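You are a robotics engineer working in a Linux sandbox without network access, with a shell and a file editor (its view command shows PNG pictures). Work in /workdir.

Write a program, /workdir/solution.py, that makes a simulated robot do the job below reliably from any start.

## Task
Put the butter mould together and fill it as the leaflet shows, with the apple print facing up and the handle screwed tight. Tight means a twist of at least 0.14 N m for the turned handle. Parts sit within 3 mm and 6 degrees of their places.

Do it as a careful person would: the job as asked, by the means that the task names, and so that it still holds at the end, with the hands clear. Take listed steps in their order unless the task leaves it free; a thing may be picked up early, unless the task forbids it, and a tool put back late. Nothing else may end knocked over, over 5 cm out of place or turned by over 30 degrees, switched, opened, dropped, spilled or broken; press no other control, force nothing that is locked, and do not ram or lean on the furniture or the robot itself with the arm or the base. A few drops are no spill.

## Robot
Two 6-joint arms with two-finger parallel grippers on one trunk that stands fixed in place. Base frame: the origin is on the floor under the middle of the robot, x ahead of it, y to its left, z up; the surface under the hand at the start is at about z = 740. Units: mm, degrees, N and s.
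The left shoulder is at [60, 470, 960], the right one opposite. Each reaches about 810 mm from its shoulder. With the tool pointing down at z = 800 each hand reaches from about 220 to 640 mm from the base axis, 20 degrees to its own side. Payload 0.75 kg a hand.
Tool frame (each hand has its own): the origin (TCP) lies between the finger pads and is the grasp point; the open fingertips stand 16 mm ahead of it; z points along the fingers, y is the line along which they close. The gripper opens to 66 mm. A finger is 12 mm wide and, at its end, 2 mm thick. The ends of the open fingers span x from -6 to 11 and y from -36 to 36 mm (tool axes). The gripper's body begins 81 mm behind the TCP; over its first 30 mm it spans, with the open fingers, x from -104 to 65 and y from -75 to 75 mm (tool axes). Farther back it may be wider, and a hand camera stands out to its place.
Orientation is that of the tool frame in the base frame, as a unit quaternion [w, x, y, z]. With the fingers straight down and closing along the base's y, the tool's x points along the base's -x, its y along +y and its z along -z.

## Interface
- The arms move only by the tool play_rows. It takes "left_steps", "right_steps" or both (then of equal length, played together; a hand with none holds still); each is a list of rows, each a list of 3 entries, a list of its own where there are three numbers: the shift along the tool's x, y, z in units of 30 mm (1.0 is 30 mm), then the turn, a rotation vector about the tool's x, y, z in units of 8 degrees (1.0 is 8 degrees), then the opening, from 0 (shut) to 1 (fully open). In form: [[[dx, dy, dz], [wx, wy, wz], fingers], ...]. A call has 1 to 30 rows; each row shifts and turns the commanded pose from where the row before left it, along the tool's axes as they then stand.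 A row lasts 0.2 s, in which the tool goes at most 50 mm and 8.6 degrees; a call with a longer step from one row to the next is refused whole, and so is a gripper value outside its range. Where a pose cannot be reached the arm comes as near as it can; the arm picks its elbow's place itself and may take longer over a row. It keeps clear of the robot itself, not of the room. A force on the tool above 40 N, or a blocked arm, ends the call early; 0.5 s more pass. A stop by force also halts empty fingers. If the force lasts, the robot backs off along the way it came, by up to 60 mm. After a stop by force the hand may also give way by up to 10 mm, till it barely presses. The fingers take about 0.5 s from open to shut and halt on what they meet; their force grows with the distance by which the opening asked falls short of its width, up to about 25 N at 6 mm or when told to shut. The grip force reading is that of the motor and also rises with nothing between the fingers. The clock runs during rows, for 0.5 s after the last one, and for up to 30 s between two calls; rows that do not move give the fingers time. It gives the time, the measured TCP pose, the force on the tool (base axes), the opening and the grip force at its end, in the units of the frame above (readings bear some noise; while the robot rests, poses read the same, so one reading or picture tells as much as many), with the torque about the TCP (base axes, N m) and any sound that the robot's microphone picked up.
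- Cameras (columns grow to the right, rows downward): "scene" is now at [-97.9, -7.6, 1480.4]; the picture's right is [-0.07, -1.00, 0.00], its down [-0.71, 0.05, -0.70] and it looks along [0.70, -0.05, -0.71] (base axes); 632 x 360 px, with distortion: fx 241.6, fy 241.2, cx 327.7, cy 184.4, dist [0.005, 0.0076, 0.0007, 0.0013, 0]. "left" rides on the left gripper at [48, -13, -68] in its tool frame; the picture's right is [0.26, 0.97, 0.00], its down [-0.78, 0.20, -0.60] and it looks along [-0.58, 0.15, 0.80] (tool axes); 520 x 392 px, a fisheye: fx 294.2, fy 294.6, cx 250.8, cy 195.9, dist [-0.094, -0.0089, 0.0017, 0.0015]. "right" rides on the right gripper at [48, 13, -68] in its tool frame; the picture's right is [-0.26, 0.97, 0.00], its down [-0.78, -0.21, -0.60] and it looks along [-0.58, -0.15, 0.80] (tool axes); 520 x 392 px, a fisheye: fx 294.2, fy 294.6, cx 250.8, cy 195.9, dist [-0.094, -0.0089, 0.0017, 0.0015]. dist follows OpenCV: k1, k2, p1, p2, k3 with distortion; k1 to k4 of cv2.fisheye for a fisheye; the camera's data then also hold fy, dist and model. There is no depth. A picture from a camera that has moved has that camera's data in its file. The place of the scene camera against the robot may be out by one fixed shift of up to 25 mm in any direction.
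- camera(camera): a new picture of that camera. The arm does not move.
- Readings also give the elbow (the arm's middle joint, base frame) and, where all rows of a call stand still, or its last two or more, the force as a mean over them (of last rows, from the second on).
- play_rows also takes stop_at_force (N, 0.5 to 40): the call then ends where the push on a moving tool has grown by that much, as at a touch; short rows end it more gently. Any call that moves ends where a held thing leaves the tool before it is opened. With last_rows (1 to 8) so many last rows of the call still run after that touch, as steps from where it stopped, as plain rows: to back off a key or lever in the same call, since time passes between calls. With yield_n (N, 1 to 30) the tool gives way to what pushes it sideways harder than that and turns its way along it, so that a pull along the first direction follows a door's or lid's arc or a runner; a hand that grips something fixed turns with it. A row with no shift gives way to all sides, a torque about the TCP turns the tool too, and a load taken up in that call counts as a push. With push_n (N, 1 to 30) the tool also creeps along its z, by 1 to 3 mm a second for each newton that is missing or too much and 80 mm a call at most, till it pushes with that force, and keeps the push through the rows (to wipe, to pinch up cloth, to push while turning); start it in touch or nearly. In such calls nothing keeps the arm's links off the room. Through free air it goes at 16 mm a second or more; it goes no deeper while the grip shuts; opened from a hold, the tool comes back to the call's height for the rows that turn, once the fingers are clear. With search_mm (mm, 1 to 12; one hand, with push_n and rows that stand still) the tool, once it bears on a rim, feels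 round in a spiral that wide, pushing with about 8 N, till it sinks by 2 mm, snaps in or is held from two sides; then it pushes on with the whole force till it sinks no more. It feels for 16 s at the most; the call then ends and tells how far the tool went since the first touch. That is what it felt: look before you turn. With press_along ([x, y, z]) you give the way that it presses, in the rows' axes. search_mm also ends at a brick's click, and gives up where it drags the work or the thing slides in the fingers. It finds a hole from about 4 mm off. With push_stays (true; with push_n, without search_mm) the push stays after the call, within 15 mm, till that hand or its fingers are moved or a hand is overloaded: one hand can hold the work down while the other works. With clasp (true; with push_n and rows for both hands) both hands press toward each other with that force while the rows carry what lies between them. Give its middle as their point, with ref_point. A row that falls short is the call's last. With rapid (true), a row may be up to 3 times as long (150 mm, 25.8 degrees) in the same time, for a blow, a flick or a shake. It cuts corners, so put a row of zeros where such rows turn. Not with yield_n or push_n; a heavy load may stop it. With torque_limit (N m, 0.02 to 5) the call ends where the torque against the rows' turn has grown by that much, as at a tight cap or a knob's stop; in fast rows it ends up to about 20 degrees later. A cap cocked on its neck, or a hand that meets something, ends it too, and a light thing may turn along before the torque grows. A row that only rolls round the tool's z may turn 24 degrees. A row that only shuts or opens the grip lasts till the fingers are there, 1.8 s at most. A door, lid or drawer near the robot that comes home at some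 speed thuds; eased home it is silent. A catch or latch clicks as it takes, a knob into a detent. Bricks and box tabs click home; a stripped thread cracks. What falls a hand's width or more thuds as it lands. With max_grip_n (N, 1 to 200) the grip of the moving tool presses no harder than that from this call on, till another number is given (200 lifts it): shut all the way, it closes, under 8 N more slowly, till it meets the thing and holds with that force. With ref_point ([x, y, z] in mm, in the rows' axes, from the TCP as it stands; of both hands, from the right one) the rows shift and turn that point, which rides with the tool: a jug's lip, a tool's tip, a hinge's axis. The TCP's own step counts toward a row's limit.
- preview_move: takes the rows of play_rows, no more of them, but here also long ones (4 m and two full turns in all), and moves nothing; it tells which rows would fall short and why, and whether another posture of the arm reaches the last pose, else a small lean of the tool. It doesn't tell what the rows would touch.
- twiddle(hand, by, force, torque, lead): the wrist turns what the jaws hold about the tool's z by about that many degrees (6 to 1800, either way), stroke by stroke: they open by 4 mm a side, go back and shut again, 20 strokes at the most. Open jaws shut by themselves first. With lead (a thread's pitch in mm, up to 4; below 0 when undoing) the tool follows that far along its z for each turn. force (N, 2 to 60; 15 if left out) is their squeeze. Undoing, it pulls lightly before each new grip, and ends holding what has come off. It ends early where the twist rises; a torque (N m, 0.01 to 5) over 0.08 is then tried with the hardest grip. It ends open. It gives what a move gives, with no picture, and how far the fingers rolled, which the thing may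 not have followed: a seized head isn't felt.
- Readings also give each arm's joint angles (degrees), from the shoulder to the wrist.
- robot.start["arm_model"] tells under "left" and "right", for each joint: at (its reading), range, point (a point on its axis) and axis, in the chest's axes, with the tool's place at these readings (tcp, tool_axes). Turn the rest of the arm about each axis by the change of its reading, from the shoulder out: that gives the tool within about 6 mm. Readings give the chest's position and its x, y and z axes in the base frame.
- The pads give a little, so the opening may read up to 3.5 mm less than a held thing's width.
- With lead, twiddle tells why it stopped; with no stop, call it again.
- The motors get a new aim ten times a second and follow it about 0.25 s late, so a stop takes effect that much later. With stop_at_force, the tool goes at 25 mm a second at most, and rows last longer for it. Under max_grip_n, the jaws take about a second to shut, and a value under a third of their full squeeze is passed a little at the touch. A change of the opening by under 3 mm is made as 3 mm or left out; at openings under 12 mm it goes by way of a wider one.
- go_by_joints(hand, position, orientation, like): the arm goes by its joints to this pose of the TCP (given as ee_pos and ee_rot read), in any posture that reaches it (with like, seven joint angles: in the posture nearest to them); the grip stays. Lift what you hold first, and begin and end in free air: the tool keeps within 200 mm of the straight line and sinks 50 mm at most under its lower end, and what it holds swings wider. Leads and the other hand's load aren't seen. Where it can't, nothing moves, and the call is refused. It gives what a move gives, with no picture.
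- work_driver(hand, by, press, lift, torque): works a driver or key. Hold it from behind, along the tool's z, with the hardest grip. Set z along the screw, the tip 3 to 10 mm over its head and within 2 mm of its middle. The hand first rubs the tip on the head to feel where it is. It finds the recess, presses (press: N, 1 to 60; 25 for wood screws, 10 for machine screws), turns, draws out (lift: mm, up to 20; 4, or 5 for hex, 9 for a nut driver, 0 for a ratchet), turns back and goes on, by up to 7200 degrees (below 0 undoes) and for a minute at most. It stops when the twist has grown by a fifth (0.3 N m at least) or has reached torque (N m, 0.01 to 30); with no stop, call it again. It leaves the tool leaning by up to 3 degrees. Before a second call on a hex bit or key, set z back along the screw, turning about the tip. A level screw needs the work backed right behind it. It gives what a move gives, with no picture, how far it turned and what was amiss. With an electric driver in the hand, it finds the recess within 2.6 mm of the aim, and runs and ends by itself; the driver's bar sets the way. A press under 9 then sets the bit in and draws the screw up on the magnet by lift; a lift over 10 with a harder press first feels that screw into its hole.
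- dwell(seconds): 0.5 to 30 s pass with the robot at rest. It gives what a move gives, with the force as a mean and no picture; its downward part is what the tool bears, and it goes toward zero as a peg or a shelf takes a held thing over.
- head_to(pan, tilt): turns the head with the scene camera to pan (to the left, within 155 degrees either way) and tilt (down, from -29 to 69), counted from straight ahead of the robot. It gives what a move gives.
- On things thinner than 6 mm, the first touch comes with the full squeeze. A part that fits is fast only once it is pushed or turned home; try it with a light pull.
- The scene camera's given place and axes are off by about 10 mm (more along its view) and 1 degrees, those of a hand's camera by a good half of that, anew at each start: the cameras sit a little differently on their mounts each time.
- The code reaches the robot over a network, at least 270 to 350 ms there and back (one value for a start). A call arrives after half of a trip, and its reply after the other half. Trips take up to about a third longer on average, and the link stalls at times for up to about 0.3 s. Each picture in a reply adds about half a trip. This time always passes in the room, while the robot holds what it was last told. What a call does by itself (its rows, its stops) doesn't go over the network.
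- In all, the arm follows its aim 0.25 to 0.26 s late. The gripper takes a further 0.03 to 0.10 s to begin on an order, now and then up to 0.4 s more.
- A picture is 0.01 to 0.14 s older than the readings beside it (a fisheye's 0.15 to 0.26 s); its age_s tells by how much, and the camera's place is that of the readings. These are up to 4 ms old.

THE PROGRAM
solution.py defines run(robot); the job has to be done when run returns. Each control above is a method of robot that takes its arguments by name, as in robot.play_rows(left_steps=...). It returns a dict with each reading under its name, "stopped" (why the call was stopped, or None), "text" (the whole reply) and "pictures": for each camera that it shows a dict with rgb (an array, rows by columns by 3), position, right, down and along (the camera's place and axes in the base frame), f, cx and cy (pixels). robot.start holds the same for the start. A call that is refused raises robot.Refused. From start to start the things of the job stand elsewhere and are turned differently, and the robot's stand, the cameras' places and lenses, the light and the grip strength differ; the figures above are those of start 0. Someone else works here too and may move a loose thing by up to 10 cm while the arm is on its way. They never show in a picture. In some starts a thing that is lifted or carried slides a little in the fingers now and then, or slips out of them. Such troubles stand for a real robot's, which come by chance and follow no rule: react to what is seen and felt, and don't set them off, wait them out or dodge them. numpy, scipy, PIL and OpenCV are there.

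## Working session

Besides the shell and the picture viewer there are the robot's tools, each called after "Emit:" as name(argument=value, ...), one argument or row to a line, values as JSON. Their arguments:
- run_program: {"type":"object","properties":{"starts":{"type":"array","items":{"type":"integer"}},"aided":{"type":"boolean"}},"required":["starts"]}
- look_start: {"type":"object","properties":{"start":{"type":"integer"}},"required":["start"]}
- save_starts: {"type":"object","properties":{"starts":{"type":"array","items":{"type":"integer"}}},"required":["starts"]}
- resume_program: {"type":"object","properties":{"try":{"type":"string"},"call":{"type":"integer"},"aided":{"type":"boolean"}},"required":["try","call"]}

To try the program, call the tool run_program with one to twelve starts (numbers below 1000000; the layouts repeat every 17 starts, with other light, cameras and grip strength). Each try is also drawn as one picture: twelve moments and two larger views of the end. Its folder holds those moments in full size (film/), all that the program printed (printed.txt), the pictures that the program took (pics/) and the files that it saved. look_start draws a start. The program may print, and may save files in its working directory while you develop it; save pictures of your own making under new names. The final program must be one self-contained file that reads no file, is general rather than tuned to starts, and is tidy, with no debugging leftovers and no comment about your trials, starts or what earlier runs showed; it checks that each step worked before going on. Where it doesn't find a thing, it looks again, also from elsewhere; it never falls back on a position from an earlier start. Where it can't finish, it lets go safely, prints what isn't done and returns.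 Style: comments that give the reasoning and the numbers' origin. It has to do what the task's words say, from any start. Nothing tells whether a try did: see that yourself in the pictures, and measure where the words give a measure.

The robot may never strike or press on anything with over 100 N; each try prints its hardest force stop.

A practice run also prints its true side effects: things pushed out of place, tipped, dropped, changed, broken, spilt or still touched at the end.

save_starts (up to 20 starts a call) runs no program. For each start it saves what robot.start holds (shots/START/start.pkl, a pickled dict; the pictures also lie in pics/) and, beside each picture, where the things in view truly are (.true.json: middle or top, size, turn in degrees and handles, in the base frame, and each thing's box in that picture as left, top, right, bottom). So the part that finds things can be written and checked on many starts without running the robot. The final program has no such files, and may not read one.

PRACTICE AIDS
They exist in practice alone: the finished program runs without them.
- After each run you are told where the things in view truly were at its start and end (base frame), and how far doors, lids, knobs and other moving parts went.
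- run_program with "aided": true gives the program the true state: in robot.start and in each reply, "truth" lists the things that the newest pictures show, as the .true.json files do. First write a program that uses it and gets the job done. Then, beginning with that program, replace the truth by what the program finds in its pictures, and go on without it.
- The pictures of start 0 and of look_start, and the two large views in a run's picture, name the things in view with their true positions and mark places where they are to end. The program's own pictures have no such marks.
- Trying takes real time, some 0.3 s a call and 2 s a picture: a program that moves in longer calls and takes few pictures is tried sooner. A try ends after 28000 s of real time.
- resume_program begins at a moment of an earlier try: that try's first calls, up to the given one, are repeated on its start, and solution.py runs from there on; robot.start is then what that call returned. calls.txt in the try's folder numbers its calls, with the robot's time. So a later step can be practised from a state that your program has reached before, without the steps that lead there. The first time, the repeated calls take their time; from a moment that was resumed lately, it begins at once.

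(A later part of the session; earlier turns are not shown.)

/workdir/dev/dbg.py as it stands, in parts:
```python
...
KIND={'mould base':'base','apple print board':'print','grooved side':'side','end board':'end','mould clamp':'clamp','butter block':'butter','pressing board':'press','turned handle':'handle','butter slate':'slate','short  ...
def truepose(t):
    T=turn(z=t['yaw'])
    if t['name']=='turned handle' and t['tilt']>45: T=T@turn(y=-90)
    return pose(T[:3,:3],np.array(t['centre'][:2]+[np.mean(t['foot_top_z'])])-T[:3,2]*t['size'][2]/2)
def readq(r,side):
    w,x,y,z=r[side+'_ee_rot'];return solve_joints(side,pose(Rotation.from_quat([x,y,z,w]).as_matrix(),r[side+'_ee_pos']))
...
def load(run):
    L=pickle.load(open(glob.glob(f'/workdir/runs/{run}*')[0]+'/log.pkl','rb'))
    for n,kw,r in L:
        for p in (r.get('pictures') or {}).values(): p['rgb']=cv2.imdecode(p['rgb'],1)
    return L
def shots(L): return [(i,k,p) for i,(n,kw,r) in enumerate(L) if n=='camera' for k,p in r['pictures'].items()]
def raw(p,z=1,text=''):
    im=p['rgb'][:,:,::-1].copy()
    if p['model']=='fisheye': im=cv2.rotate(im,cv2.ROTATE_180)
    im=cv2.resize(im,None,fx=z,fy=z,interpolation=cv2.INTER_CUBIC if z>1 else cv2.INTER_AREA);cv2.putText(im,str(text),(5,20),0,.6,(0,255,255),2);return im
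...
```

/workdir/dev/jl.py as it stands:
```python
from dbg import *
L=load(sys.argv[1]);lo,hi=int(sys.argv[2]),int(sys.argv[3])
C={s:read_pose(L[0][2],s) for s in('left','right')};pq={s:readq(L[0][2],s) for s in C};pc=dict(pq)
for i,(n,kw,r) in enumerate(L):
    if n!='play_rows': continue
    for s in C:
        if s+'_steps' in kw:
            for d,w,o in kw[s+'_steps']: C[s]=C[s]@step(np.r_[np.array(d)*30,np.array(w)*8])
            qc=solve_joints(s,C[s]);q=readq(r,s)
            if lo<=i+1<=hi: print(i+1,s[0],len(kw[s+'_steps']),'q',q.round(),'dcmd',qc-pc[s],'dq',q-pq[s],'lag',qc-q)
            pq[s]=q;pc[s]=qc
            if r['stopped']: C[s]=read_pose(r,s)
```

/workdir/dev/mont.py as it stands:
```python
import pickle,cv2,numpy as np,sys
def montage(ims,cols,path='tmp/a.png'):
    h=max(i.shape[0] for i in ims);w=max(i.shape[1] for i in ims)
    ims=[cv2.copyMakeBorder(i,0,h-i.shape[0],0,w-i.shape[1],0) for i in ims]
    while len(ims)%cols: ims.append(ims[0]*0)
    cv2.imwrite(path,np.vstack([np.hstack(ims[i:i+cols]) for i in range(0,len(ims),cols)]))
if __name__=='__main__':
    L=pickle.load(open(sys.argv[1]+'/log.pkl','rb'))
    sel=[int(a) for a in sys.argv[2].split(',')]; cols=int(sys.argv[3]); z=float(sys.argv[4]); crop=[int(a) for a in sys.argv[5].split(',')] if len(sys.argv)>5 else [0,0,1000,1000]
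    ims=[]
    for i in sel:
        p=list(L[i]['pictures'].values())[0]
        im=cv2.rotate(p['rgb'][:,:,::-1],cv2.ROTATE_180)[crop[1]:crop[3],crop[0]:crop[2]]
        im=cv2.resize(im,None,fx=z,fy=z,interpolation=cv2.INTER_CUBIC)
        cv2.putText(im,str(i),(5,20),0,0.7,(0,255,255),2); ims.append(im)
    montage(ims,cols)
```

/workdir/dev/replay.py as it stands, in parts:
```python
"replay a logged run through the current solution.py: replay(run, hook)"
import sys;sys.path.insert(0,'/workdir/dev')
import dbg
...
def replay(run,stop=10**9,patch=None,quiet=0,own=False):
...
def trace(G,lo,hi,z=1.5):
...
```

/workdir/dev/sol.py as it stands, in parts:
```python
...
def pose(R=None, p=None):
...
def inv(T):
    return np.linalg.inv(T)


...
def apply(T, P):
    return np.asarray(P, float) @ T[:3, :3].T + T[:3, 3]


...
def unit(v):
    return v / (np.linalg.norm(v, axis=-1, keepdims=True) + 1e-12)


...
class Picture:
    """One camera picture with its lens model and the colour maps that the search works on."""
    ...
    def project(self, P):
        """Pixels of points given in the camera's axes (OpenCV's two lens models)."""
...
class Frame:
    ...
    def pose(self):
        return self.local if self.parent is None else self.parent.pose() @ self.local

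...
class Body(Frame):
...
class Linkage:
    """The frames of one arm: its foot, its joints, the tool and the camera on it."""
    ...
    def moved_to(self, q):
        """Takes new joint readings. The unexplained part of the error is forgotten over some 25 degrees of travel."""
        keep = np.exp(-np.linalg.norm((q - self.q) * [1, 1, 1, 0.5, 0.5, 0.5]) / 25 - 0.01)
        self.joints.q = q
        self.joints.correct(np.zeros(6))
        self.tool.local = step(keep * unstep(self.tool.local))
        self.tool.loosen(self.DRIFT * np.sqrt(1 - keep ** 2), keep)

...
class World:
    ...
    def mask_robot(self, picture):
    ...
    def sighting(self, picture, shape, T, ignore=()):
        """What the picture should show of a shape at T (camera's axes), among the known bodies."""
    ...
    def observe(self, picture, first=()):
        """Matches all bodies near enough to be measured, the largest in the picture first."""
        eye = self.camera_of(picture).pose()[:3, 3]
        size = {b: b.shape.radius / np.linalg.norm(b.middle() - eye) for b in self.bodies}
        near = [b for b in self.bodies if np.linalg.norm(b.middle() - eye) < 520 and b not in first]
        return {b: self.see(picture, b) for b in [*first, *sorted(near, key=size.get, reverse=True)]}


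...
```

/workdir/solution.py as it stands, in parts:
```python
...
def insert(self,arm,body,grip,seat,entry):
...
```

```bash
cd /workdir && sed -n '17,52p' runs/017_start11/printed.txt | cut -c1-190; python dev/replay.py 017 147 196 1.0 >/dev/null; python - <<'E'
import sys;sys.path.insert(0,'/workdir/dev')
from replay import *
G=replay('017',197,lambda G:trace(G,147,196,1.25),9999)
I=G['IMS'];montage([I[i] for i in(0,1,3,-6,-5,-1)],3)
E
```

```text
[58] plan 0.02 left [ -4.55   0.    30.57 179.83  -0.     7.85]
[62] confirm base 0.87
[64] confirm base 0.87
[65] at grip [ 0.87  2.2  -4.29 -0.45  0.29  0.21]
[66] gripped 57.6 58 33.0 [ 0.92  1.36 -4.29 -0.32  0.07  0.32]
[69] confirm base 0.91
[69] in hand 57.6
[71] confirm base 0.87
[74] set down [ 2.59 -1.46  0.88 -0.22 -0.37  0.03]
[77] confirm base 0.91
[77] plan print 0.0 left [  3.5   0.   18.5   0.  180.    0. ] 0
[80] confirm print 0.91
[84] confirm print 0.9
[85] at grip [-0.72 -0.39 -2.02  0.08 -0.17  0.06]
[86] gripped 55.7 57 32.9 [-0.71 -0.49 -2.02  0.08 -0.17  0.06]
[89] confirm print 0.86
[89] in hand 55.7
[94] wait [ 2.7  -3.96 39.26  0.04 -1.34  0.52] -> [ 2.7  -3.96 39.26  0.04 -1.34  0.52] [0.31 0.18 0.18 0.34 0.21 0.13] pr0.9 ba1.0 | ba0.0 pr0.0
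[99] hover [ 0.21 -1.11 22.15 -0.26 -0.02  0.02] -> [ 0.21 -1.11 22.15 -0.26 -0.02  0.02] [0.3  0.12 0.15 0.29 0.19 0.12] pr0.9 ba1.0 | ba0.0 pr0.0
[102] hover [-0.16 -0.02 17.91  0.06 -0.2   0.1 ] -> [-0.16 -0.02 17.91  0.06 -0.2   0.1 ] [0.28 0.11 0.14 0.27 0.19 0.11] pr0.9 ba1.0 | ba0.0 pr0.0
[103] down 6 [ 0.5  -0.95  9.   -0.16 -0.06 -0.07] [0.2, -0.7, 2.5]
[104] down -4 [ 0.61 -1.05  8.61 -0.16 -0.05 -0.07] [-4.5, 6.8, 15.3]
[106] end [ 0.52 -0.83  8.96 -0.01 -0.12 -0.03] -> [ 0.52 -0.83  8.96 -0.01 -0.12 -0.03] [0.25 0.09 0.13 0.26 0.19 0.11] pr0.9 ba1.0 | ba0.0 pr0.0
[107] clock: 279.1
left_ee_pos: [334.5, -7.3, 786.2]
left_ee_rot: [-0.018, 0.008, 1.0, -0.016]
left_force: [-6.5, 10.1, 1.5]
left_mean force: [-1.67, 2.62, 10.62]
left_wrist_torque: [-0.17, -0.16, -0.02]
left_gripper_width: 55.7
left_gripper_force: 32.5
left_joint angles: [59.1, 51.5, 0.0, 61.0, 2.9, 67.1
[109] searched [-0.3  -0.18  3.46 -0.17  0.15 -0.03] -> [-0.3  -0.18  3.46 -0.17  0.15 -0.03] [0.25 0.11 0.15 0.26 0.19 0.11] pr0.9 ba0.6 | ba0.0 pr0.0
[113] left [-0.7   0.18  2.07 -0.59 -0.55 -0.25] -> [-0.7   0.18  2.07 -0.59 -0.55 -0.25] [0.21 0.11 0.25 0.49 0.39 0.14] pr1.0 ba1.0 | ba0.0 pr0.0
[113] plan side 0.1 left [ -3.76   0.    63.02 179.32  -0.    15.69] 0
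[117] confirm side 0.87
    147 ['side'] n 81 view 0.54 x0 [0. 0. 0. 0. 0. 0.] x [-0.12 -0.26  0.51 -0.07  0.32  0.1 ] share 0.89 col 1.00
    147 ['side'] n 82 view 0.56 x0 [-0.88 -0.07  0.79  0.08  0.86  0.4 ] x [-0.13 -0.25  0.5  -0.06  0.33  0.09] share 0.86 col 1.00
    147 ['base'] n 87 view 0.07 x0 [0. 0. 0. 0. 0. 0.] x [ 0.01 -0.42  0.14  0.   -0.01 -0.01] share 0.99 col 0.99
    147 ['print'] n 47 view 0.57 x0 [0. 0. 0. 0. 0. 0.] x [-0.04 -0.01  0.19  0.08 -0.    0.01] share 0.91 col 1.00
    147 ['slate'] n 92 view 0.57 x0 [0. 0. 0. 0. 0. 0.] x [ 0.11 -0.04 -0.01 -0.    0.02 -0.  ] share 0.99 col 1.00
    147 ['butter'] n 99 view 0.81 x0 [0. 0. 0. 0. 0. 0.] x [-0.06  0.1   0.03  0.09  0.    0.01] share 0.97 col 0.89
    148 ['base'] n 236 view 0.38 x0 [0. 0. 0. 0. 0. 0.] x [ 0.12  0.28  0.7   0.08 -0.03 -0.  ] share 0.15 col 0.44
    148 ['side'] n 37 view 0.46 x0 [0. 0. 0. 0. 0. 0.] x [-0.47  0.06 -0.08  0.01 -0.03  0.04] share 0.59 col 0.91
    148 ['butter'] n 49 view 1.00 x0 [0. 0. 0. 0. 0. 0.] x [-0.03 -0.05 -0.04  0.02 -0.02  0.01] share 0.63 col 0.83
    148 ['slate'] n 123 view 0.73 x0 [0. 0. 0. 0. 0. 0.] x [-0.11  0.   -0.07  0.01  0.01 -0.02] share 0.97 col 0.95
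    148 ['clamp'] n 134 view 1.00 x0 [0. 0. 0. 0. 0. 0.] x [-0.04 -0.06  0.06 -0.    0.01 -0.01] share 0.85 col 0.97
    148 ['end'] n 98 view 0.88 x0 [0. 0. 0. 0. 0. 0.] x [-0.02  0.04 -0.06 -0.    0.01  0.01] share 0.83 col 0.99
    148 ['handle'] n 72 view 0.70 x0 [0. 0. 0. 0. 0. 0.] x [-0.06  0.01  0.03  0.    0.01 -0.  ] share 0.09 col 0.52
    151 ['side'] n 210 view 0.76 x0 [0. 0. 0. 0. 0. 0.] x [ 0.1  -0.3  -0.52 -0.74  0.14  0.06] share 0.75 col 1.00
    151 ['side'] n 196 view 0.76 x0 [-0.21  1.    0.6  -0.05  0.75 -0.49] x [ 0.18  1.48 -0.48  0.63  0.08  0.07] share 0.89 col 1.00
    151 ['base'] n 154 view 0.16 x0 [0. 0. 0. 0. 0. 0.] x [ 0.37 -0.14 -0.14 -0.04 -0.08  0.  ] share 0.91 col 1.00
    151 ['print'] n 61 view 0.61 x0 [0. 0. 0. 0. 0. 0.] x [ 0.21  0.02  0.08 -0.01 -0.01  0.01] share 0.97 col 1.00
    151 ['slate'] n 117 view 0.74 x0 [0. 0. 0. 0. 0. 0.] x [ 0.19  0.05 -0.27  0.02 -0.04  0.02] share 0.98 col 1.00
    151 ['butter'] n 85 view 0.76 x0 [0. 0. 0. 0. 0. 0.] x [-0.07  0.17 -0.12  0.05 -0.02 -0.02] share 0.92 col 0.94
    152 ['base'] n 236 view 0.38 x0 [0. 0. 0. 0. 0. 0.] x [ 0.1   0.3   0.86  0.1  -0.01 -0.02] share 0.16 col 0.45
    152 ['side'] n 37 view 0.48 x0 [0. 0. 0. 0. 0. 0.] x [-0.09 -0.03 -0.04  0.   -0.04 -0.  ] share 0.57 col 0.91
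    152 ['butter'] n 49 view 1.00 x0 [0. 0. 0. 0. 0. 0.] x [ 0.02 -0.02  0.04  0.02 -0.03  0.  ] share 0.65 col 0.83
    152 ['slate'] n 123 view 0.73 x0 [0. 0. 0. 0. 0. 0.] x [ 0.05 -0.02  0.04 -0.   -0.01  0.  ] share 0.96 col 0.95
    152 ['clamp'] n 134 view 1.00 x0 [0. 0. 0. 0. 0. 0.] x [-0.03 -0.12  0.06 -0.    0.01 -0.  ] share 0.85 col 0.97
    152 ['end'] n 98 view 0.88 x0 [0. 0. 0. 0. 0. 0.] x [-0.01  0.04 -0.02  0.01  0.01  0.01] share 0.84 col 0.99
    152 ['handle'] n 72 view 0.70 x0 [0. 0. 0. 0. 0. 0.] x [-0.08  0.03  0.03 -0.    0.01  0.  ] share 0.12 col 0.52
    158 ['side'] n 151 view 0.67 x0 [0. 0. 0. 0. 0. 0.] x [ 0.18  0.93  0.25 -0.05 -0.01  0.04] share 0.46 col 0.94
    158 ['side'] n 151 view 0.67 x0 [ 0.39  2.7   0.72  0.13  0.11 -0.35] x [ 0.25  2.68  0.22  0.05  0.05 -0.39] share 0.92 col 0.98
    158 ['long rack'] n 277 view 0.52 x0 [0. 0. 0. 0. 0. 0.] x [-0.41 -0.08  0.2  -0.06  0.06  0.07] share 0.71 col 0.62
    162 ['side'] n 148 view 0.67 x0 [0. 0. 0. 0. 0. 0.] x [-0.42  0.2  -0.42 -0.02  0.08 -0.16] share 0.91 col 0.98
    162 ['long rack'] n 250 view 0.52 x0 [0. 0. 0. 0. 0. 0.] x [ 0.    0.03 -0.04 -0.04 -0.01  0.05] share 0.68 col 0.64
    166 ['side'] n 65 view 0.45 x0 [0. 0. 0. 0. 0. 0.] x [ 1.79 -0.06 -0.45 -0.19 -0.38 -0.15] share 0.84 col 1.00
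    166 ['long rack'] n 220 view 0.37 x0 [0. 0. 0. 0. 0. 0.] x [ 0.04  0.53 -0.07 -0.04 -0.03 -0.  ] share 0.71 col 0.73
    172 ['side'] n 66 view 0.44 x0 [0. 0. 0. 0. 0. 0.] x [ 0.15  0.54 -0.03  0.39 -0.03  0.02] share 0.95 col 1.00
    172 ['base'] n 49 view 0.09 x0 [0. 0. 0. 0. 0. 0.] x [-0.   -0.65 -0.11 -0.09 -0.    0.  ] share 0.61 col 0.99
    172 ['base'] n 49 view 0.09 x0 [-0.45 -0.67 -0.   -0.1   0.07  0.06] x [ 0.   -0.64 -0.1  -0.09 -0.    0.  ] share 0.57 col 0.98
    172 ['side'] n 127 view 0.54 x0 [0. 0. 0. 0. 0. 0.] x [ 0.19 -0.03  0.08 -0.03  0.19  0.09] share 0.82 col 1.00
    172 ['side'] n 127 view 0.54 x0 [ 0.25 -0.01  0.18 -0.06 -0.12  0.03] x [ 0.19 -0.03  0.08 -0.03  0.19  0.09] share 0.82 col 1.00
    172 ['print'] n 26 view 0.26 x0 [0. 0. 0. 0. 0. 0.] x [ 0.11  0.01 -0.01  0.02 -0.01  0.  ] share 0.81 col 1.00
    172 ['slate'] n 76 view 0.61 x0 [0. 0. 0. 0. 0. 0.] x [-0.05  0.24 -0.26  0.04 -0.04 -0.04] share 0.99 col 0.97
    172 ['butter'] n 144 view 1.00 x0 [0. 0. 0. 0. 0. 0.] x [ 0.19 -0.27 -0.05 -0.04  0.03  0.09] share 0.97 col 0.91
    173 ['side'] n 142 view 0.42 x0 [0. 0. 0. 0. 0. 0.] x [-0.62  0.18  0.42 -0.04 -0.29 -0.09] share 0.39 col 1.00
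    173 ['side'] n 142 view 0.41 x0 [-3.2   1.86  0.72  0.07 -0.02 -0.49] x [-3.18  2.29  0.2   0.15 -0.2  -0.41] share 0.93 col 1.00
    177 ['side'] n 64 view 0.45 x0 [0. 0. 0. 0. 0. 0.] x [ 0.24 -0.11 -0.02 -0.1   0.11  0.05] share 0.97 col 1.00
    177 ['side'] n 73 view 0.47 x0 [ 0.74  0.11  0.64 -0.01 -0.33  0.43] x [ 0.24 -0.1  -0.04 -0.11  0.13  0.06] share 0.96 col 1.00
    177 ['base'] n 45 view 0.08 x0 [0. 0. 0. 0. 0. 0.] x [ 0.22 -0.13  0.05 -0.01 -0.06 -0.03] share 0.67 col 1.00
    177 ['side'] n 115 view 0.52 x0 [0. 0. 0. 0. 0. 0.] x [-0.01 -0.02  0.15 -0.01 -0.05  0.02] share 0.79 col 1.00
    177 ['print'] n 38 view 0.37 x0 [0. 0. 0. 0. 0. 0.] x [ 0.14  0.05 -0.05  0.03  0.01 -0.03] share 0.72 col 1.00
    177 ['slate'] n 43 view 0.23 x0 [0. 0. 0. 0. 0. 0.] x [-0.03  0.06 -0.04  0.01 -0.   -0.02] share 0.85 col 0.97
    177 ['butter'] n 142 view 0.99 x0 [0. 0. 0. 0. 0. 0.] x [ 0.06 -0.06 -0.15  0.02 -0.    0.03] share 0.92 col 0.93
    178 ['side'] n 74 view 0.19 x0 [0. 0. 0. 0. 0. 0.] x [0.3  0.15 0.01 0.02 0.1  0.07] share 0.82 col 1.00
    181 ['side'] n 66 view 0.45 x0 [0. 0. 0. 0. 0. 0.] x [ 0.15 -0.08 -0.07 -0.08  0.    0.01] share 0.96 col 0.99
    181 ['side'] n 73 view 0.47 x0 [ 0.83  0.03  0.57 -0.09 -0.42  0.41] x [ 0.16 -0.08 -0.07 -0.08  0.02  0.02] share 0.95 col 1.00
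    181 ['base'] n 45 view 0.08 x0 [0. 0. 0. 0. 0. 0.] x [ 0.03  0.08 -0.01  0.01 -0.01  0.  ] share 0.62 col 0.99
    181 ['side'] n 110 view 0.51 x0 [0. 0. 0. 0. 0. 0.] x [ 0.01 -0.01  0.05 -0.   -0.    0.01] share 0.74 col 1.00
    181 ['print'] n 37 view 0.36 x0 [0. 0. 0. 0. 0. 0.] x [ 0.13  0.03 -0.02  0.03  0.02 -0.02] share 0.75 col 1.00
    181 ['slate'] n 35 view 0.18 x0 [0. 0. 0. 0. 0. 0.] x [-0.02  0.04 -0.03  0.01 -0.   -0.01] share 0.79 col 0.96
    181 ['butter'] n 128 view 0.99 x0 [0. 0. 0. 0. 0. 0.] x [ 0.07 -0.08 -0.1  -0.    0.01  0.03] share 0.91 col 0.92
    182 ['side'] n 73 view 0.16 x0 [0. 0. 0. 0. 0. 0.] x [-0.1   0.14  0.11  0.02  0.04  0.03] share 0.90 col 1.00
    186 ['side'] n 64 view 0.44 x0 [0. 0. 0. 0. 0. 0.] x [ 0.29 -0.42  0.19 -0.39 -0.25 -0.  ] share 0.91 col 0.99
    186 ['side'] n 69 view 0.47 x0 [ 1.05 -0.04  0.65 -0.16 -1.    0.3 ] x [ 0.3  -0.41  0.2  -0.38 -0.22  0.03] share 0.91 col 0.99
    186 ['base'] n 40 view 0.08 x0 [0. 0. 0. 0. 0. 0.] x [ 0.08 -0.22  0.09 -0.02 -0.03 -0.02] share 0.62 col 0.99
    186 ['side'] n 72 view 0.41 x0 [0. 0. 0. 0. 0. 0.] x [-0.08  0.01 -0.16  0.02  0.   -0.02] share 0.76 col 1.00
    186 ['print'] n 41 view 0.42 x0 [0. 0. 0. 0. 0. 0.] x [ 0.14 -0.05  0.11 -0.    0.01 -0.02] share 0.97 col 1.00
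    186 ['butter'] n 61 view 0.70 x0 [0. 0. 0. 0. 0. 0.] x [ 0.01 -0.03 -0.02 -0.03 -0.01  0.01] share 0.74 col 0.88
    187 ['side'] n 45 view 0.04 x0 [0. 0. 0. 0. 0. 0.] x [-0.11  0.25 -0.19  0.05  0.02  0.01] share 0.73 col 1.00
    190 ['side'] n 152 view 0.67 x0 [0. 0. 0. 0. 0. 0.] x [-0.47  0.13 -0.64 -0.07 -0.36  0.11] share 0.82 col 1.00
    190 ['side'] n 113 view 0.67 x0 [ 1.1  -1.62 -0.61 -0.99 -1.26  0.06] x [ 1.23 -0.55 -2.18 -0.37 -0.88  0.54] share 0.71 col 1.00
    190 ['base'] n 73 view 0.12 x0 [0. 0. 0. 0. 0. 0.] x [ 0.1   0.26 -0.25  0.03 -0.02 -0.1 ] share 0.84 col 0.99
    190 ['side'] n 125 view 0.53 x0 [0. 0. 0. 0. 0. 0.] x [ 0.16  0.    0.16 -0.01  0.04  0.06] share 0.71 col 1.00
    190 ['print'] n 50 view 0.69 x0 [0. 0. 0. 0. 0. 0.] x [ 0.11 -0.06  0.11 -0.    0.03 -0.01] share 0.91 col 1.00
    190 ['slate'] n 56 view 0.39 x0 [0. 0. 0. 0. 0. 0.] x [ 0.01 -0.02  0.   -0.   -0.    0.  ] share 1.00 col 0.97
    190 ['butter'] n 144 view 1.00 x0 [0. 0. 0. 0. 0. 0.] x [ 0.08 -0.18  0.24 -0.08  0.05  0.05] share 0.97 col 0.92
    191 ['side'] n 42 view 0.04 x0 [0. 0. 0. 0. 0. 0.] x [ 0.88 -0.02 -0.61 -0.03 -0.03  0.02] share 0.83 col 1.00
    191 ['side'] n 46 view 0.04 x0 [ 0.26 -0.52  0.94  0.02 -0.04  0.06] x [ 0.33 -0.47  0.54 -0.06  0.04  0.06] share 0.79 col 1.00
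Trouble the end is not where it was
```

View /workdir/tmp/a.png

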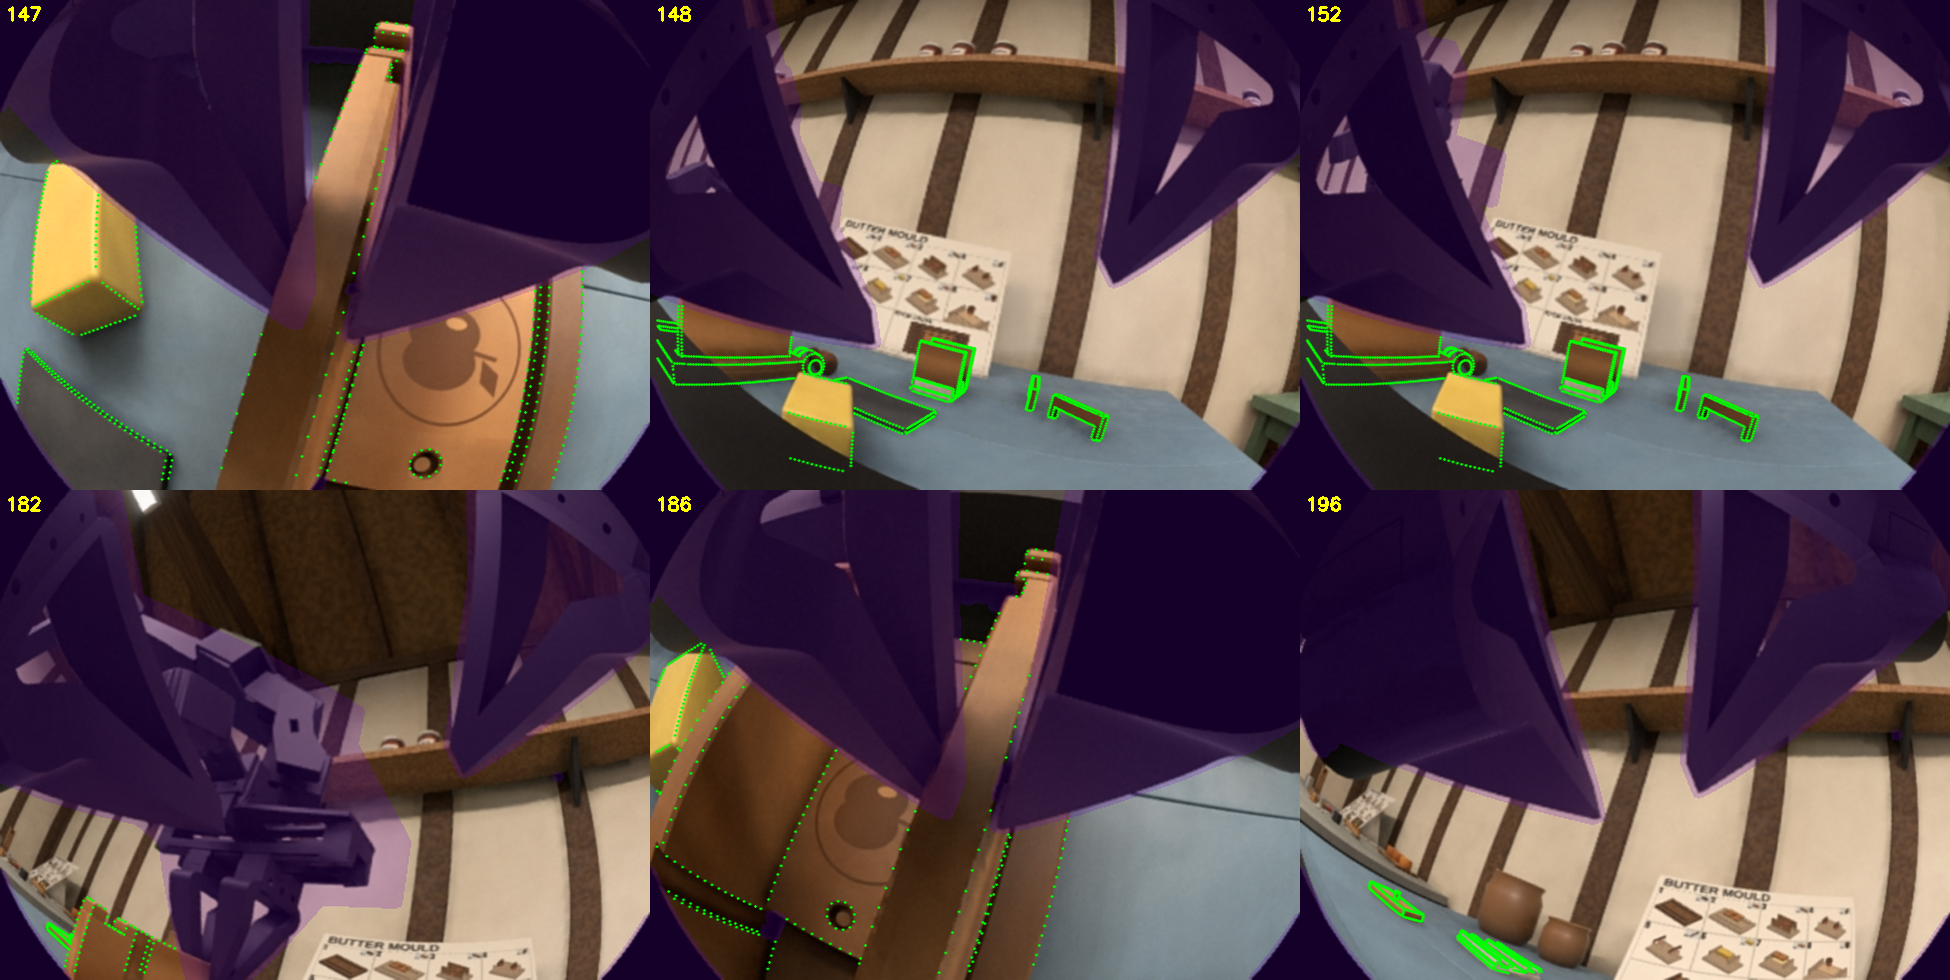

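```bash
cd /workdir && python dev/jl.py 017 90 93 | cut -c1-200; python - <<'E'
import sys;sys.path.insert(0,'/workdir/dev')
from dbg import *
L=load('017')
import collections
for i,(n,kw,r) in enumerate(L):
    t=[l for l in r.get('text','').split('\n') if l and not l.startswith(('left_','right_','clock','chest','head'))]
    if n=='play_rows' and t: print(i+1,r['stopped'],' | '.join(t)[:420])
print(L[91][2].keys())
E
```

```text
90 l 15 q [-60.  48.  59.  -2.  71. -59.] dcmd [-39.6   19.85 -43.62   0.58  24.32 -32.58] dq [-39.69  19.26 -43.79   1.72  23.96 -33.29] lag [ 0.16  0.26 -0.01 -0.07  0.09  0.35]
91 r 30 q [ 46. -12. 147. -59.  66.  96.] dcmd [ 86.36   6.26  26.75 -56.92 -16.13  95.1 ] dq [ 86.76   5.26  26.75 -57.68 -15.75  96.17] lag [-0.08  0.2   0.21 -0.16 -0.23 -0.84]
92 r 21 q [ 94.   8. 151. -93.  53. 153.] dcmd [ 42.34  33.28 -21.71 -31.07 -20.69  39.47] dq [ 47.14  19.87   4.61 -33.83 -12.74  57.31] lag [ -4.88  13.6  -26.11   2.6   -8.19 -18.68]
3 None left joints allow a turn about the tool's z of: [170.0, -170.0]
4 None right joints allow a turn about the tool's z of: [170.0, -170.0]
6 None left joints allow a turn about the tool's z of: [190.0, -150.0]
7 None left joints allow a turn about the tool's z of: [190.0, -150.0]
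9 None left joints allow a turn about the tool's z of: [190.0, -150.0]
11 None left joints allow a turn about the tool's z of: [170.0, -170.0]
13 None left joints allow a turn about the tool's z of: [170.0, -170.0]
15 None left joints allow a turn about the tool's z of: [250.0, -100.0]
17 None left joints allow a turn about the tool's z of: [90.0, -250.0]
19 None left joints allow a turn about the tool's z of: [190.0, -160.0]
21 None left joints allow a turn about the tool's z of: [220.0, -120.0]
23 None left joints allow a turn about the tool's z of: [160.0, -180.0]
25 None left joints allow a turn about the tool's z of: [200.0, -140.0]
27 None left joints allow a turn about the tool's z of: [120.0, -230.0]
29 None left joints allow a turn about the tool's z of: [170.0, -180.0]
31 None left joints allow a turn about the tool's z of: [280.0, -70.0]
33 None left joints allow a turn about the tool's z of: [170.0, -180.0]
34 None right joints allow a turn about the tool's z of: [150.0, -190.0]
35 None right joints allow a turn about the tool's z of: [150.0, -190.0]
37 None right joints allow a turn about the tool's z of: [150.0, -190.0]
39 None right joints allow a turn about the tool's z of: [170.0, -170.0]
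41 None right joints allow a turn about the tool's z of: [240.0, -110.0]
43 None right joints allow a turn about the tool's z of: [110.0, -230.0]
45 None right joints allow a turn about the tool's z of: [150.0, -190.0]
47 None right joints allow a turn about the tool's z of: [110.0, -230.0]
49 None right joints allow a turn about the tool's z of: [180.0, -160.0]
51 None right joints allow a turn about the tool's z of: [130.0, -210.0]
53 None right joints allow a turn about the tool's z of: [220.0, -120.0]
55 None right joints allow a turn about the tool's z of: [170.0, -170.0]
57 None right joints allow a turn about the tool's z of: [60.0, -280.0]
59 None right joints allow a turn about the tool's z of: [170.0, -170.0]
60 None left joints allow a turn about the tool's z of: [70.0, -270.0]
61 None left joints allow a turn about the tool's z of: [40.0, -300.0]
63 None left joints allow a turn about the tool's z of: [40.0, -300.0]
65 None left joints allow a turn about the tool's z of: [40.0, -300.0]
66 None left joints allow a turn about the tool's z of: [40.0, -300.0]
67 None left joints allow a turn about the tool's z of: [40.0, -300.0]
68 None left joints allow a turn about the tool's z of: [40.0, -300.0]
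70 None left joints allow a turn about the tool's z of: [50.0, -290.0]
72 None left joints allow a turn about the tool's z of: [50.0, -290.0]
73 None left joints allow a turn about the tool's z of: [50.0, -290.0]
74 None left joints allow a turn about the tool's z of: [50.0, -290.0]
75 None left joints allow a turn about the tool's z of: [50.0, -290.0]
76 None left joints allow a turn about the tool's z of: [50.0, -290.0]
78 None left joints allow a turn about the tool's z of: [150.0, -190.0]
79 None left joints allow a turn about the tool's z of: [200.0, -150.0]
81 None left joints allow a turn about the tool's z of: [200.0, -150.0]
82 None left joints allow a turn about the tool's z of: [200.0, -150.0]
83 None left joints allow a turn about the tool's z of: [200.0, -150.0]
85 None left joints allow a turn about the tool's z of: [200.0, -150.0]
86 None left joints allow a turn about the tool's z of: [200.0, -150.0]
87 None left joints allow a turn about the tool's z of: [200.0, -150.0]
88 None left joints allow a turn about the tool's z of: [200.0, -150.0]
90 None left joints allow a turn about the tool's z of: [230.0, -110.0]
91 None right joints allow a turn about the tool's z of: [80.0, -270.0]
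92 None right hand out of reach, approached as far as the arm can: row 13 (row 13: the arm would meet the robot's body; short by 3.0 mm and 1.0 degrees) | right joints allow a turn about the tool's z of: [20.0, 0.0]
95 None left joints allow a turn about the tool's z of: [230.0, -110.0]
96 None left joints allow a turn about the tool's z of: [230.0, -110.0]
97 None left joints allow a turn about the tool's z of: [230.0, -110.0]
100 None left joints allow a turn about the tool's z of: [230.0, -110.0]
103 None left joints allow a turn about the tool's z of: [230.0, -110.0]
104 None left joints allow a turn about the tool's z of: [230.0, -110.0]
107 stopped in row 5 (left hand): it sank and bears again, or is held from two sides; the commanded pose is now the measured one left joints allow a turn about the tool's z of: [230.0, -110.0] | the left tool went since the first touch: [0.1, -0.3, -6.6] | stopped in row 5 (left hand): it sank and bears again, or is held from two sides; the commanded pose is now the measured one
110 None left joints allow a turn about the tool's z of: [230.0, -110.0]
111 None left joints allow a turn about the tool's z of: [230.0, -110.0]
114 None right hand out of reach, approached as far as the arm can: row 3 (row 3: the arm would meet the robot's body; short by 39.0 mm and 3.0 degrees) | right joints allow a turn about the tool's z of: [0.0, -40.0]
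115 None right hand out of reach, approached as far as the arm can: row 1 (row 1: the arm would meet the robot's body; short by 10.0 mm and 3.0 degrees) | right joints allow a turn about the tool's z of: [0.0, -40.0]
116 None left joints allow a turn about the tool's z of: [250.0, -90.0]
118 None left joints allow a turn about the tool's z of: [250.0, -90.0]
119 None left joints allow a turn about the tool's z of: [250.0, -90.0]
120 None left joints allow a turn about the tool's z of: [250.0, -90.0]
122 None left joints allow a turn about the tool's z of: [250.0, -90.0]
123 None left joints allow a turn about the tool's z of: [250.0, -90.0]
124 None left joints allow a turn about the tool's z of: [250.0, -90.0]
125 None left joints allow a turn about the tool's z of: [250.0, -90.0]
127 None left joints allow a turn about the tool's z of: [160.0, -180.0]
128 None left joints allow a turn about the tool's z of: [60.0, -280.0]
129 None left joints allow a turn about the tool's z of: [60.0, -290.0]
130 None right hand out of reach, approached as far as the arm can: row 1 (row 1: the arm would meet the robot's body; short by 41.0 mm and 8.0 degrees) | right joints allow a turn about the tool's z of: [0.0, -40.0]
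131 None right hand out of reach, approached as far as the arm can: row 4 (row 4: the arm would meet the robot's body; short by 4.0 mm and 5.0 degrees) | right joints allow a turn about the tool's z of: [10.0, 0.0]
132 None right hand out of reach, approached as far as the arm can: row 4 (row 4: the arm would meet the robot's body; short by 4.0 mm and 1.0 degrees) | right joints allow a turn about the tool's z of: [0.0, 0.0]
135 None left joints allow a turn about the tool's z of: [60.0, -290.0]
136 None left joints allow a turn about the tool's z of: [60.0, -290.0]
137 None left joints allow a turn about the tool's z of: [60.0, -290.0]
140 None left joints allow a turn about the tool's z of: [60.0, -290.0]
141 None left joints allow a turn about the tool's z of: [60.0, -290.0]
144 None left joints allow a turn about the tool's z of: [60.0, -290.0]
145 None left joints allow a turn about the tool's z of: [60.0, -290.0]
146 None left joints allow a turn about the tool's z of: [60.0, -290.0]
149 None left joints allow a turn about the tool's z of: [60.0, -290.0]
150 None left joints allow a turn about the tool's z of: [60.0, -290.0]
153 None right hand out of reach, approached as far as the arm can: row 1 (row 1: the arm would meet the robot's body; short by 11.0 mm and 4.0 degrees) | right joints allow a turn about the tool's z of: [0.0, 0.0]
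154 None right joints allow a turn about the tool's z of: [240.0, -100.0]
155 None left joints allow a turn about the tool's z of: [150.0, -190.0]
156 None left joints allow a turn about the tool's z of: [250.0, -90.0]
157 None left joints allow a turn about the tool's z of: [260.0, -90.0]
159 None left joints allow a turn about the tool's z of: [260.0, -90.0]
160 None left joints allow a turn about the tool's z of: [260.0, -90.0]
161 None left joints allow a turn about the tool's z of: [260.0, -90.0]
163 None left joints allow a turn about the tool's z of: [260.0, -90.0]
164 None left joints allow a turn about the tool's z of: [260.0, -90.0]
165 None left joints allow a turn about the tool's z of: [260.0, -90.0]
167 None left joints allow a turn about the tool's z of: [60.0, -280.0]
168 None left joints allow a turn about the tool's z of: [50.0, -300.0]
169 None right hand out of reach, approached as far as the arm can: row 6 (row 6: the arm would meet the robot's body; short by 15.0 mm and 7.0 degrees) | right joints allow a turn about the tool's z of: [140.0, 0.0]
170 None right joints allow a turn about the tool's z of: [80.0, -270.0]
171 None right hand out of reach, approached as far as the arm can: row 13 (row 13: the arm would meet the robot's body; short by 28.0 mm and 5.0 degrees) | right joints allow a turn about the tool's z of: [0.0, -10.0]
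174 None left joints allow a turn about the tool's z of: [50.0, -290.0]
175 None left joints allow a turn about the tool's z of: [50.0, -300.0]
176 None left joints allow a turn about the tool's z of: [50.0, -300.0]
179 None left joints allow a turn about the tool's z of: [50.0, -300.0]
180 None left joints allow a turn about the tool's z of: [50.0, -300.0]
183 None left joints allow a turn about the tool's z of: [50.0, -300.0]
184 None left joints allow a turn about the tool's z of: [50.0, -300.0]
185 None left joints allow a turn about the tool's z of: [50.0, -300.0]
188 None left joints allow a turn about the tool's z of: [50.0, -300.0]
189 None left joints allow a turn about the tool's z of: [50.0, -300.0]
192 None left joints allow a turn about the tool's z of: [140.0, -200.0]
193 None left joints allow a turn about the tool's z of: [170.0, -180.0]
194 None right hand out of reach, approached as far as the arm can: row 5 (row 5: joint 5 at its end (1 is at the shoulder); short by 17.0 mm and 8.0 degrees) | right joints allow a turn about the tool's z of: [40.0, -70.0]
195 None right joints allow a turn about the tool's z of: [50.0, -110.0]
dict_keys(['stopped', 'text', 'clock', 'left_ee_pos', 'left_ee_rot', 'left_force', 'left_wrist_torque', 'left_gripper_width', 'left_gripper_force', 'left_joint angles', 'left_elbow', 'right_ee_pos', 'right_ee_rot', 'right_force', 'right_wrist_torque', 'right_gripper_width', 'right_gripper_force', 'right_joint angles', 'right_elbow', 'right hand out of reach, approached as far as the arm can', "right joints allow a turn about the tool's z of", 'chest position', 'chest axes', 'head pan, tilt', 'pictures'])
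```

```bash
cd /workdir && cat dev/ba2.py; python - <<'E'
import sys;sys.path.insert(0,'/workdir/dev')
from dbg import *
L=load('017');S={i+1:p for i,k,p in shots(L)}
print(sorted(S))
crop=lambda i,x0,y0,x1,y1,z:raw(S[i],z,i)[y0*z:y1*z,x0*z:x1*z]
montage([crop(69,150,20,410,180,3),crop(80,120,0,380,160,3),crop(117,130,130,390,290,3),crop(112,130,60,390,220,3)],2)
E
```

```text
from dbg import *
import sol
def bundle(W,items,T0,sig0,fixed=('bl',),rounds=(1.5,1.2,1,1,1),skip=()):
    "items: (pic, camera pose); bodies in W static"
    d=dict(DIM);keys=[k for k in d if k not in skip];nd=len(keys);B=W.bodies;nb=len(B);N=nd+6*nb+6*len(items);C=[c for _,c in items]
    for sig in rounds:
        S=make_shapes(type('G',(),d));S1={}
        for k,key in enumerate(keys):
            for e in(.01,-.01):
                s=make_shapes(type('G',(),{**d,key:d[key]+e}))
                if all(len(s[n].points)==len(S[n].points) for n in S): break
            S1[k]=(e,{n:s[n] for n in S if len(s[n].points)==len(S[n].points) and (np.abs(s[n].points-S[n].points).max()>1e-7 or np.abs(s[n].bevel-S[n].bevel).max()>1e-7)})
        for b in B: b.shape=S[b.kind]
        H=np.zeros((N,N));g=np.zeros(N);rs=[]
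        for i,(pic,_) in enumerate(items):
            oth=[(b.shape,inv(C[i])@b.pose()) for b in B]
            for bi,b in enumerate(B):
                T=oth[bi][1]
                if np.linalg.norm(T[:3,3])>330: continue
                s=Sighting(pic,b.shape,T,oth)
                if len(s.points)<15: continue
                eye=inv(T)[:3,3];P0=b.shape.outline(eye)[0];idx=np.linalg.norm(s.points[:,None]-P0,axis=2).argmin(1)
                uv,n,J=s.linearise(T);J=np.einsum('ni,nij->nj',n,J);off,w=pic.find_edges(uv,n,sig)
                w=w/(1+(off/(.6*sig))**2)**2*np.where(s.out.any(1),1,.5);rs+=list(off[w>.2]);w=w/(.09*(2+.5*np.bincount(s.edge,w)[s.edge]))
                cols=[];JJ=[]
                for k,(e,ss) in S1.items():
                    if b.kind in ss:
                        P1=ss[b.kind].outline(eye)[0]
                        if len(P1)==len(P0): cols.append(k);JJ.append(np.clip(((P1-P0)[idx]*J[:,:3]).sum(1)/e,-8,8))
                JJ+=list(J.T)+list((-J@adjoint(inv(T))).T);cols+=list(nd+6*bi+np.arange(6))+list(nd+6*nb+6*i+np.arange(6))
                JJ=np.array(JJ).T;H[np.ix_(cols,cols)]+=JJ.T@(JJ*w[:,None]);g[cols]+=JJ.T@(w*off)
        for k,key in enumerate(keys):
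            s_=.02 if key in fixed else 2;H[k,k]+=1/s_**2;g[k]+=(DIM[key]-d[key])/s_**2
        for bi,b in enumerate(B):
            j=nd+6*bi+np.arange(6);H[j,j]+=1/sig0[bi]**2;g[j]+=unstep(inv(b.pose())@T0[bi])/sig0[bi]**2
        j=np.arange(nd+6*nb,N);H[j,j]+=np.tile([1,1,1,10,10,10],len(items))
        x=np.linalg.solve(H,g)
        for k,key in enumerate(keys): d[key]+=x[k]
        for bi,b in enumerate(B): b.correct(x[nd+6*bi:][:6])
        for i in range(len(C)): C[i]=C[i]@step(x[nd+6*nb+6*i:][:6])
        print(sig,np.std(rs).round(3),len(rs))
    sd=np.sqrt(np.diag(np.linalg.inv(H)))
    print(' '.join(f'{k}={d[k]:.2f}({sd[i]:.2f})' for i,k in enumerate(keys)))
    for bi,b in enumerate(B): print(b.kind,unstep(inv(T0[bi])@b.pose()))
    return d,C
if __name__=='__main__':
    L=pickle.load(open('runs/005_start13/log.pkl','rb'));TH=pickle.load(open('tmp/ba13.pkl','rb'))[1]
    W=World();A={s:Linkage(W,s,readq(L[0]['state'],s)) for s in('left','right')};T0=[];S0=[]
    for t in TH:
        T=truepose(t);sg=np.array([.4,.4,.02,.02,.02,.4] if t['tilt']<45 else [.3,.5,.5,.5,1,.5])
        if KIND[t['name']] in('side','end'): sg[3:5]=.1
        Body(W,KIND[t['name']],None,T,sg);T0.append(T);S0.append(sg)
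    items=[]
    for n,i in enumerate([33,34,35]+list(range(62))):
        r=L[i];s=list(r['pictures'])[0]
        for k in A: A[k].moved_to(readq(r['state'],k));A[k].width=66
        p=Picture(r['pictures'][s],A[s]);W.mask_robot(p);o=W.observe(p)
        if n>2: items.append((p,A[s].camera.pose()))
    bundle(W,items,T0,S0)
[5, 8, 10, 12, 14, 16, 18, 20, 22, 24, 26, 28, 30, 32, 36, 38, 40, 42, 44, 46, 48, 50, 52, 54, 56, 58, 62, 64, 69, 71, 77, 80, 84, 89, 93, 94, 98, 99, 101, 102, 105, 106, 108, 109, 112, 113, 117, 121, 126, 133, 134, 138, 139, 142, 143, 147, 148, 151, 152, 158, 162, 166, 172, 173, 177, 178, 181, 182, 186, 187, 190, 191, 196]
```

View /workdir/tmp/a.png

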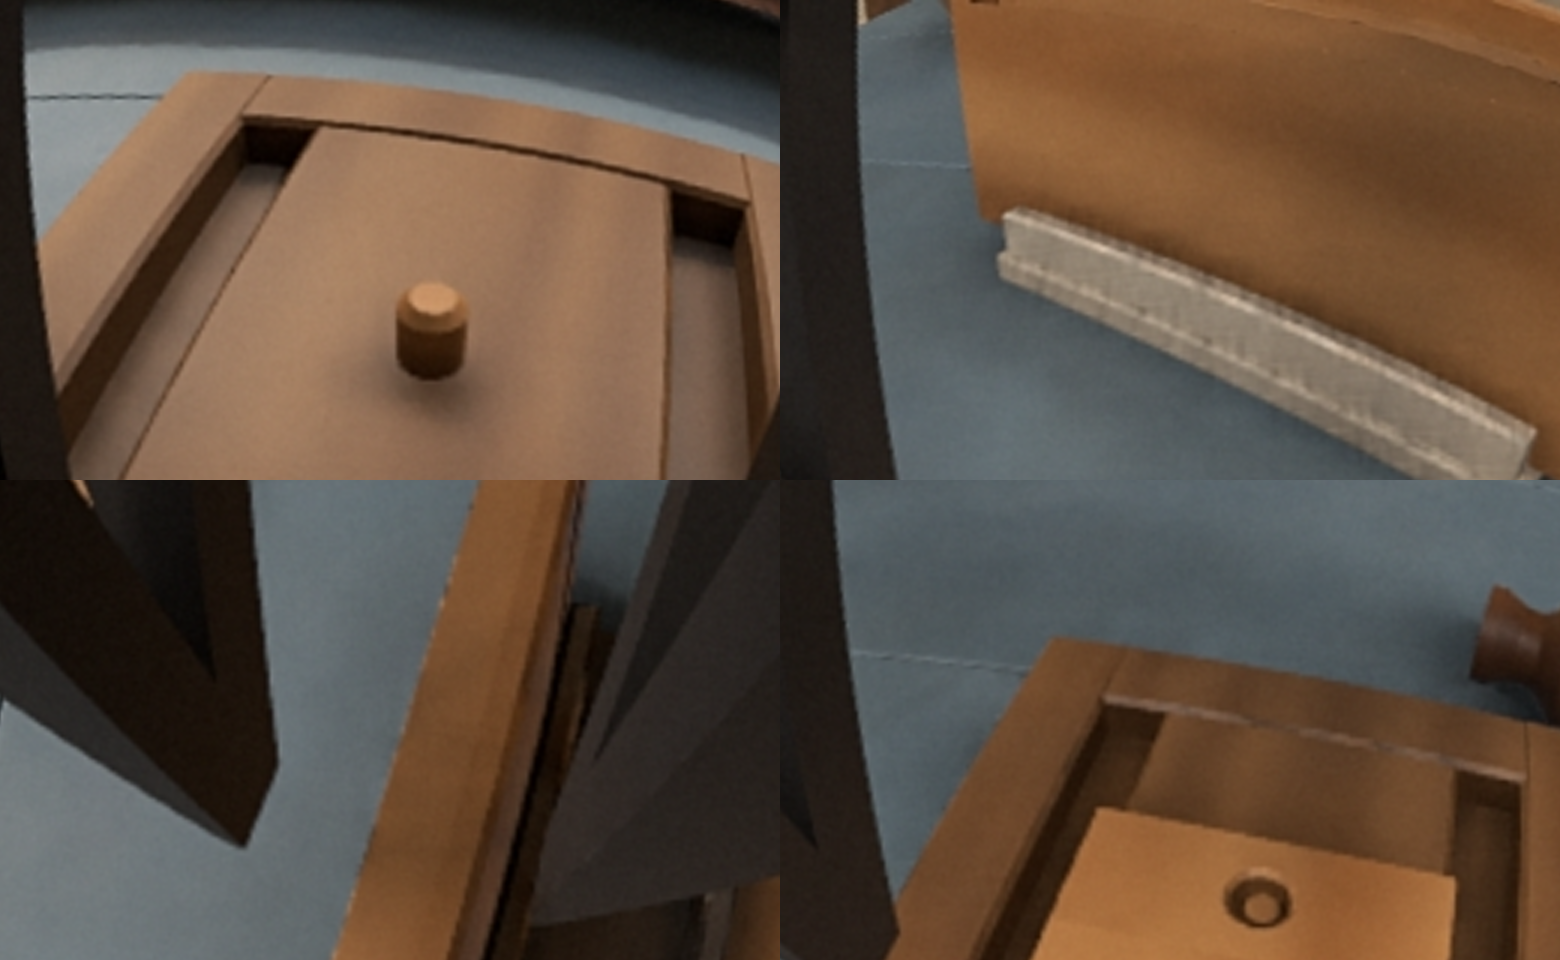

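```bash
cd /workdir && cat > dev/crops.py <<'E'
from dbg import *
L=pickle.load(open('runs/005_start13/log.pkl','rb'));TH=pickle.load(open('tmp/ba13.pkl','rb'))[1]
W=World();A={s:Linkage(W,s,readq(L[0]['state'],s)) for s in('left','right')};T0=[];S0=[]
for t in TH:
    T=truepose(t);sg=np.array([.4,.4,.02,.02,.02,.4] if t['tilt']<45 else [.3,.5,.5,.5,1,.5])
    Body(W,KIND[t['name']],None,T,sg)
C={}
for n,i in enumerate([33,34,35]+list(range(62))):
    r=L[i];s=list(r['pictures'])[0]
    for k in A: A[k].moved_to(readq(r['state'],k));A[k].width=66
    p=Picture(r['pictures'][s],A[s]);W.mask_robot(p);o=W.observe(p)
    for b in W.bodies:
        T=inv(A[s].camera.pose())@b.pose();v=W.sighting(p,b.shape,T,[b]).in_view
        if v>.8 and n>2:
            uv=p.project(apply(T,b.shape.points));C.setdefault(b.kind,[]).append((np.linalg.norm(apply(T,b.shape.middle)),i,uv,r['pictures'][s]['rgb'],inv(T)[:3,3]))
ims=[]
for k,m in(('clamp',3),('side',3),('end',2),('press',1)):
    c=sorted(C[k],key=lambda c:c[0]*(1+abs(unit(c[4])[2])**2*1.5))[:m]
    for d,i,uv,rgb,eye in c:
        lo=np.maximum(uv.min(0)-8,0).astype(int);hi=(uv.max(0)+8).astype(int);im=cv2.rotate(np.ascontiguousarray(rgb[lo[1]:hi[1],lo[0]:hi[0],::-1]),cv2.ROTATE_180)
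        z=min(620/im.shape[1],420/im.shape[0]);im=cv2.resize(np.clip(im*1.4,0,255).astype(np.uint8),None,fx=z,fy=z,interpolation=cv2.INTER_CUBIC);ims.append(im)
montage(ims,3)
E
python dev/crops.py
```

```text
(no output)
```

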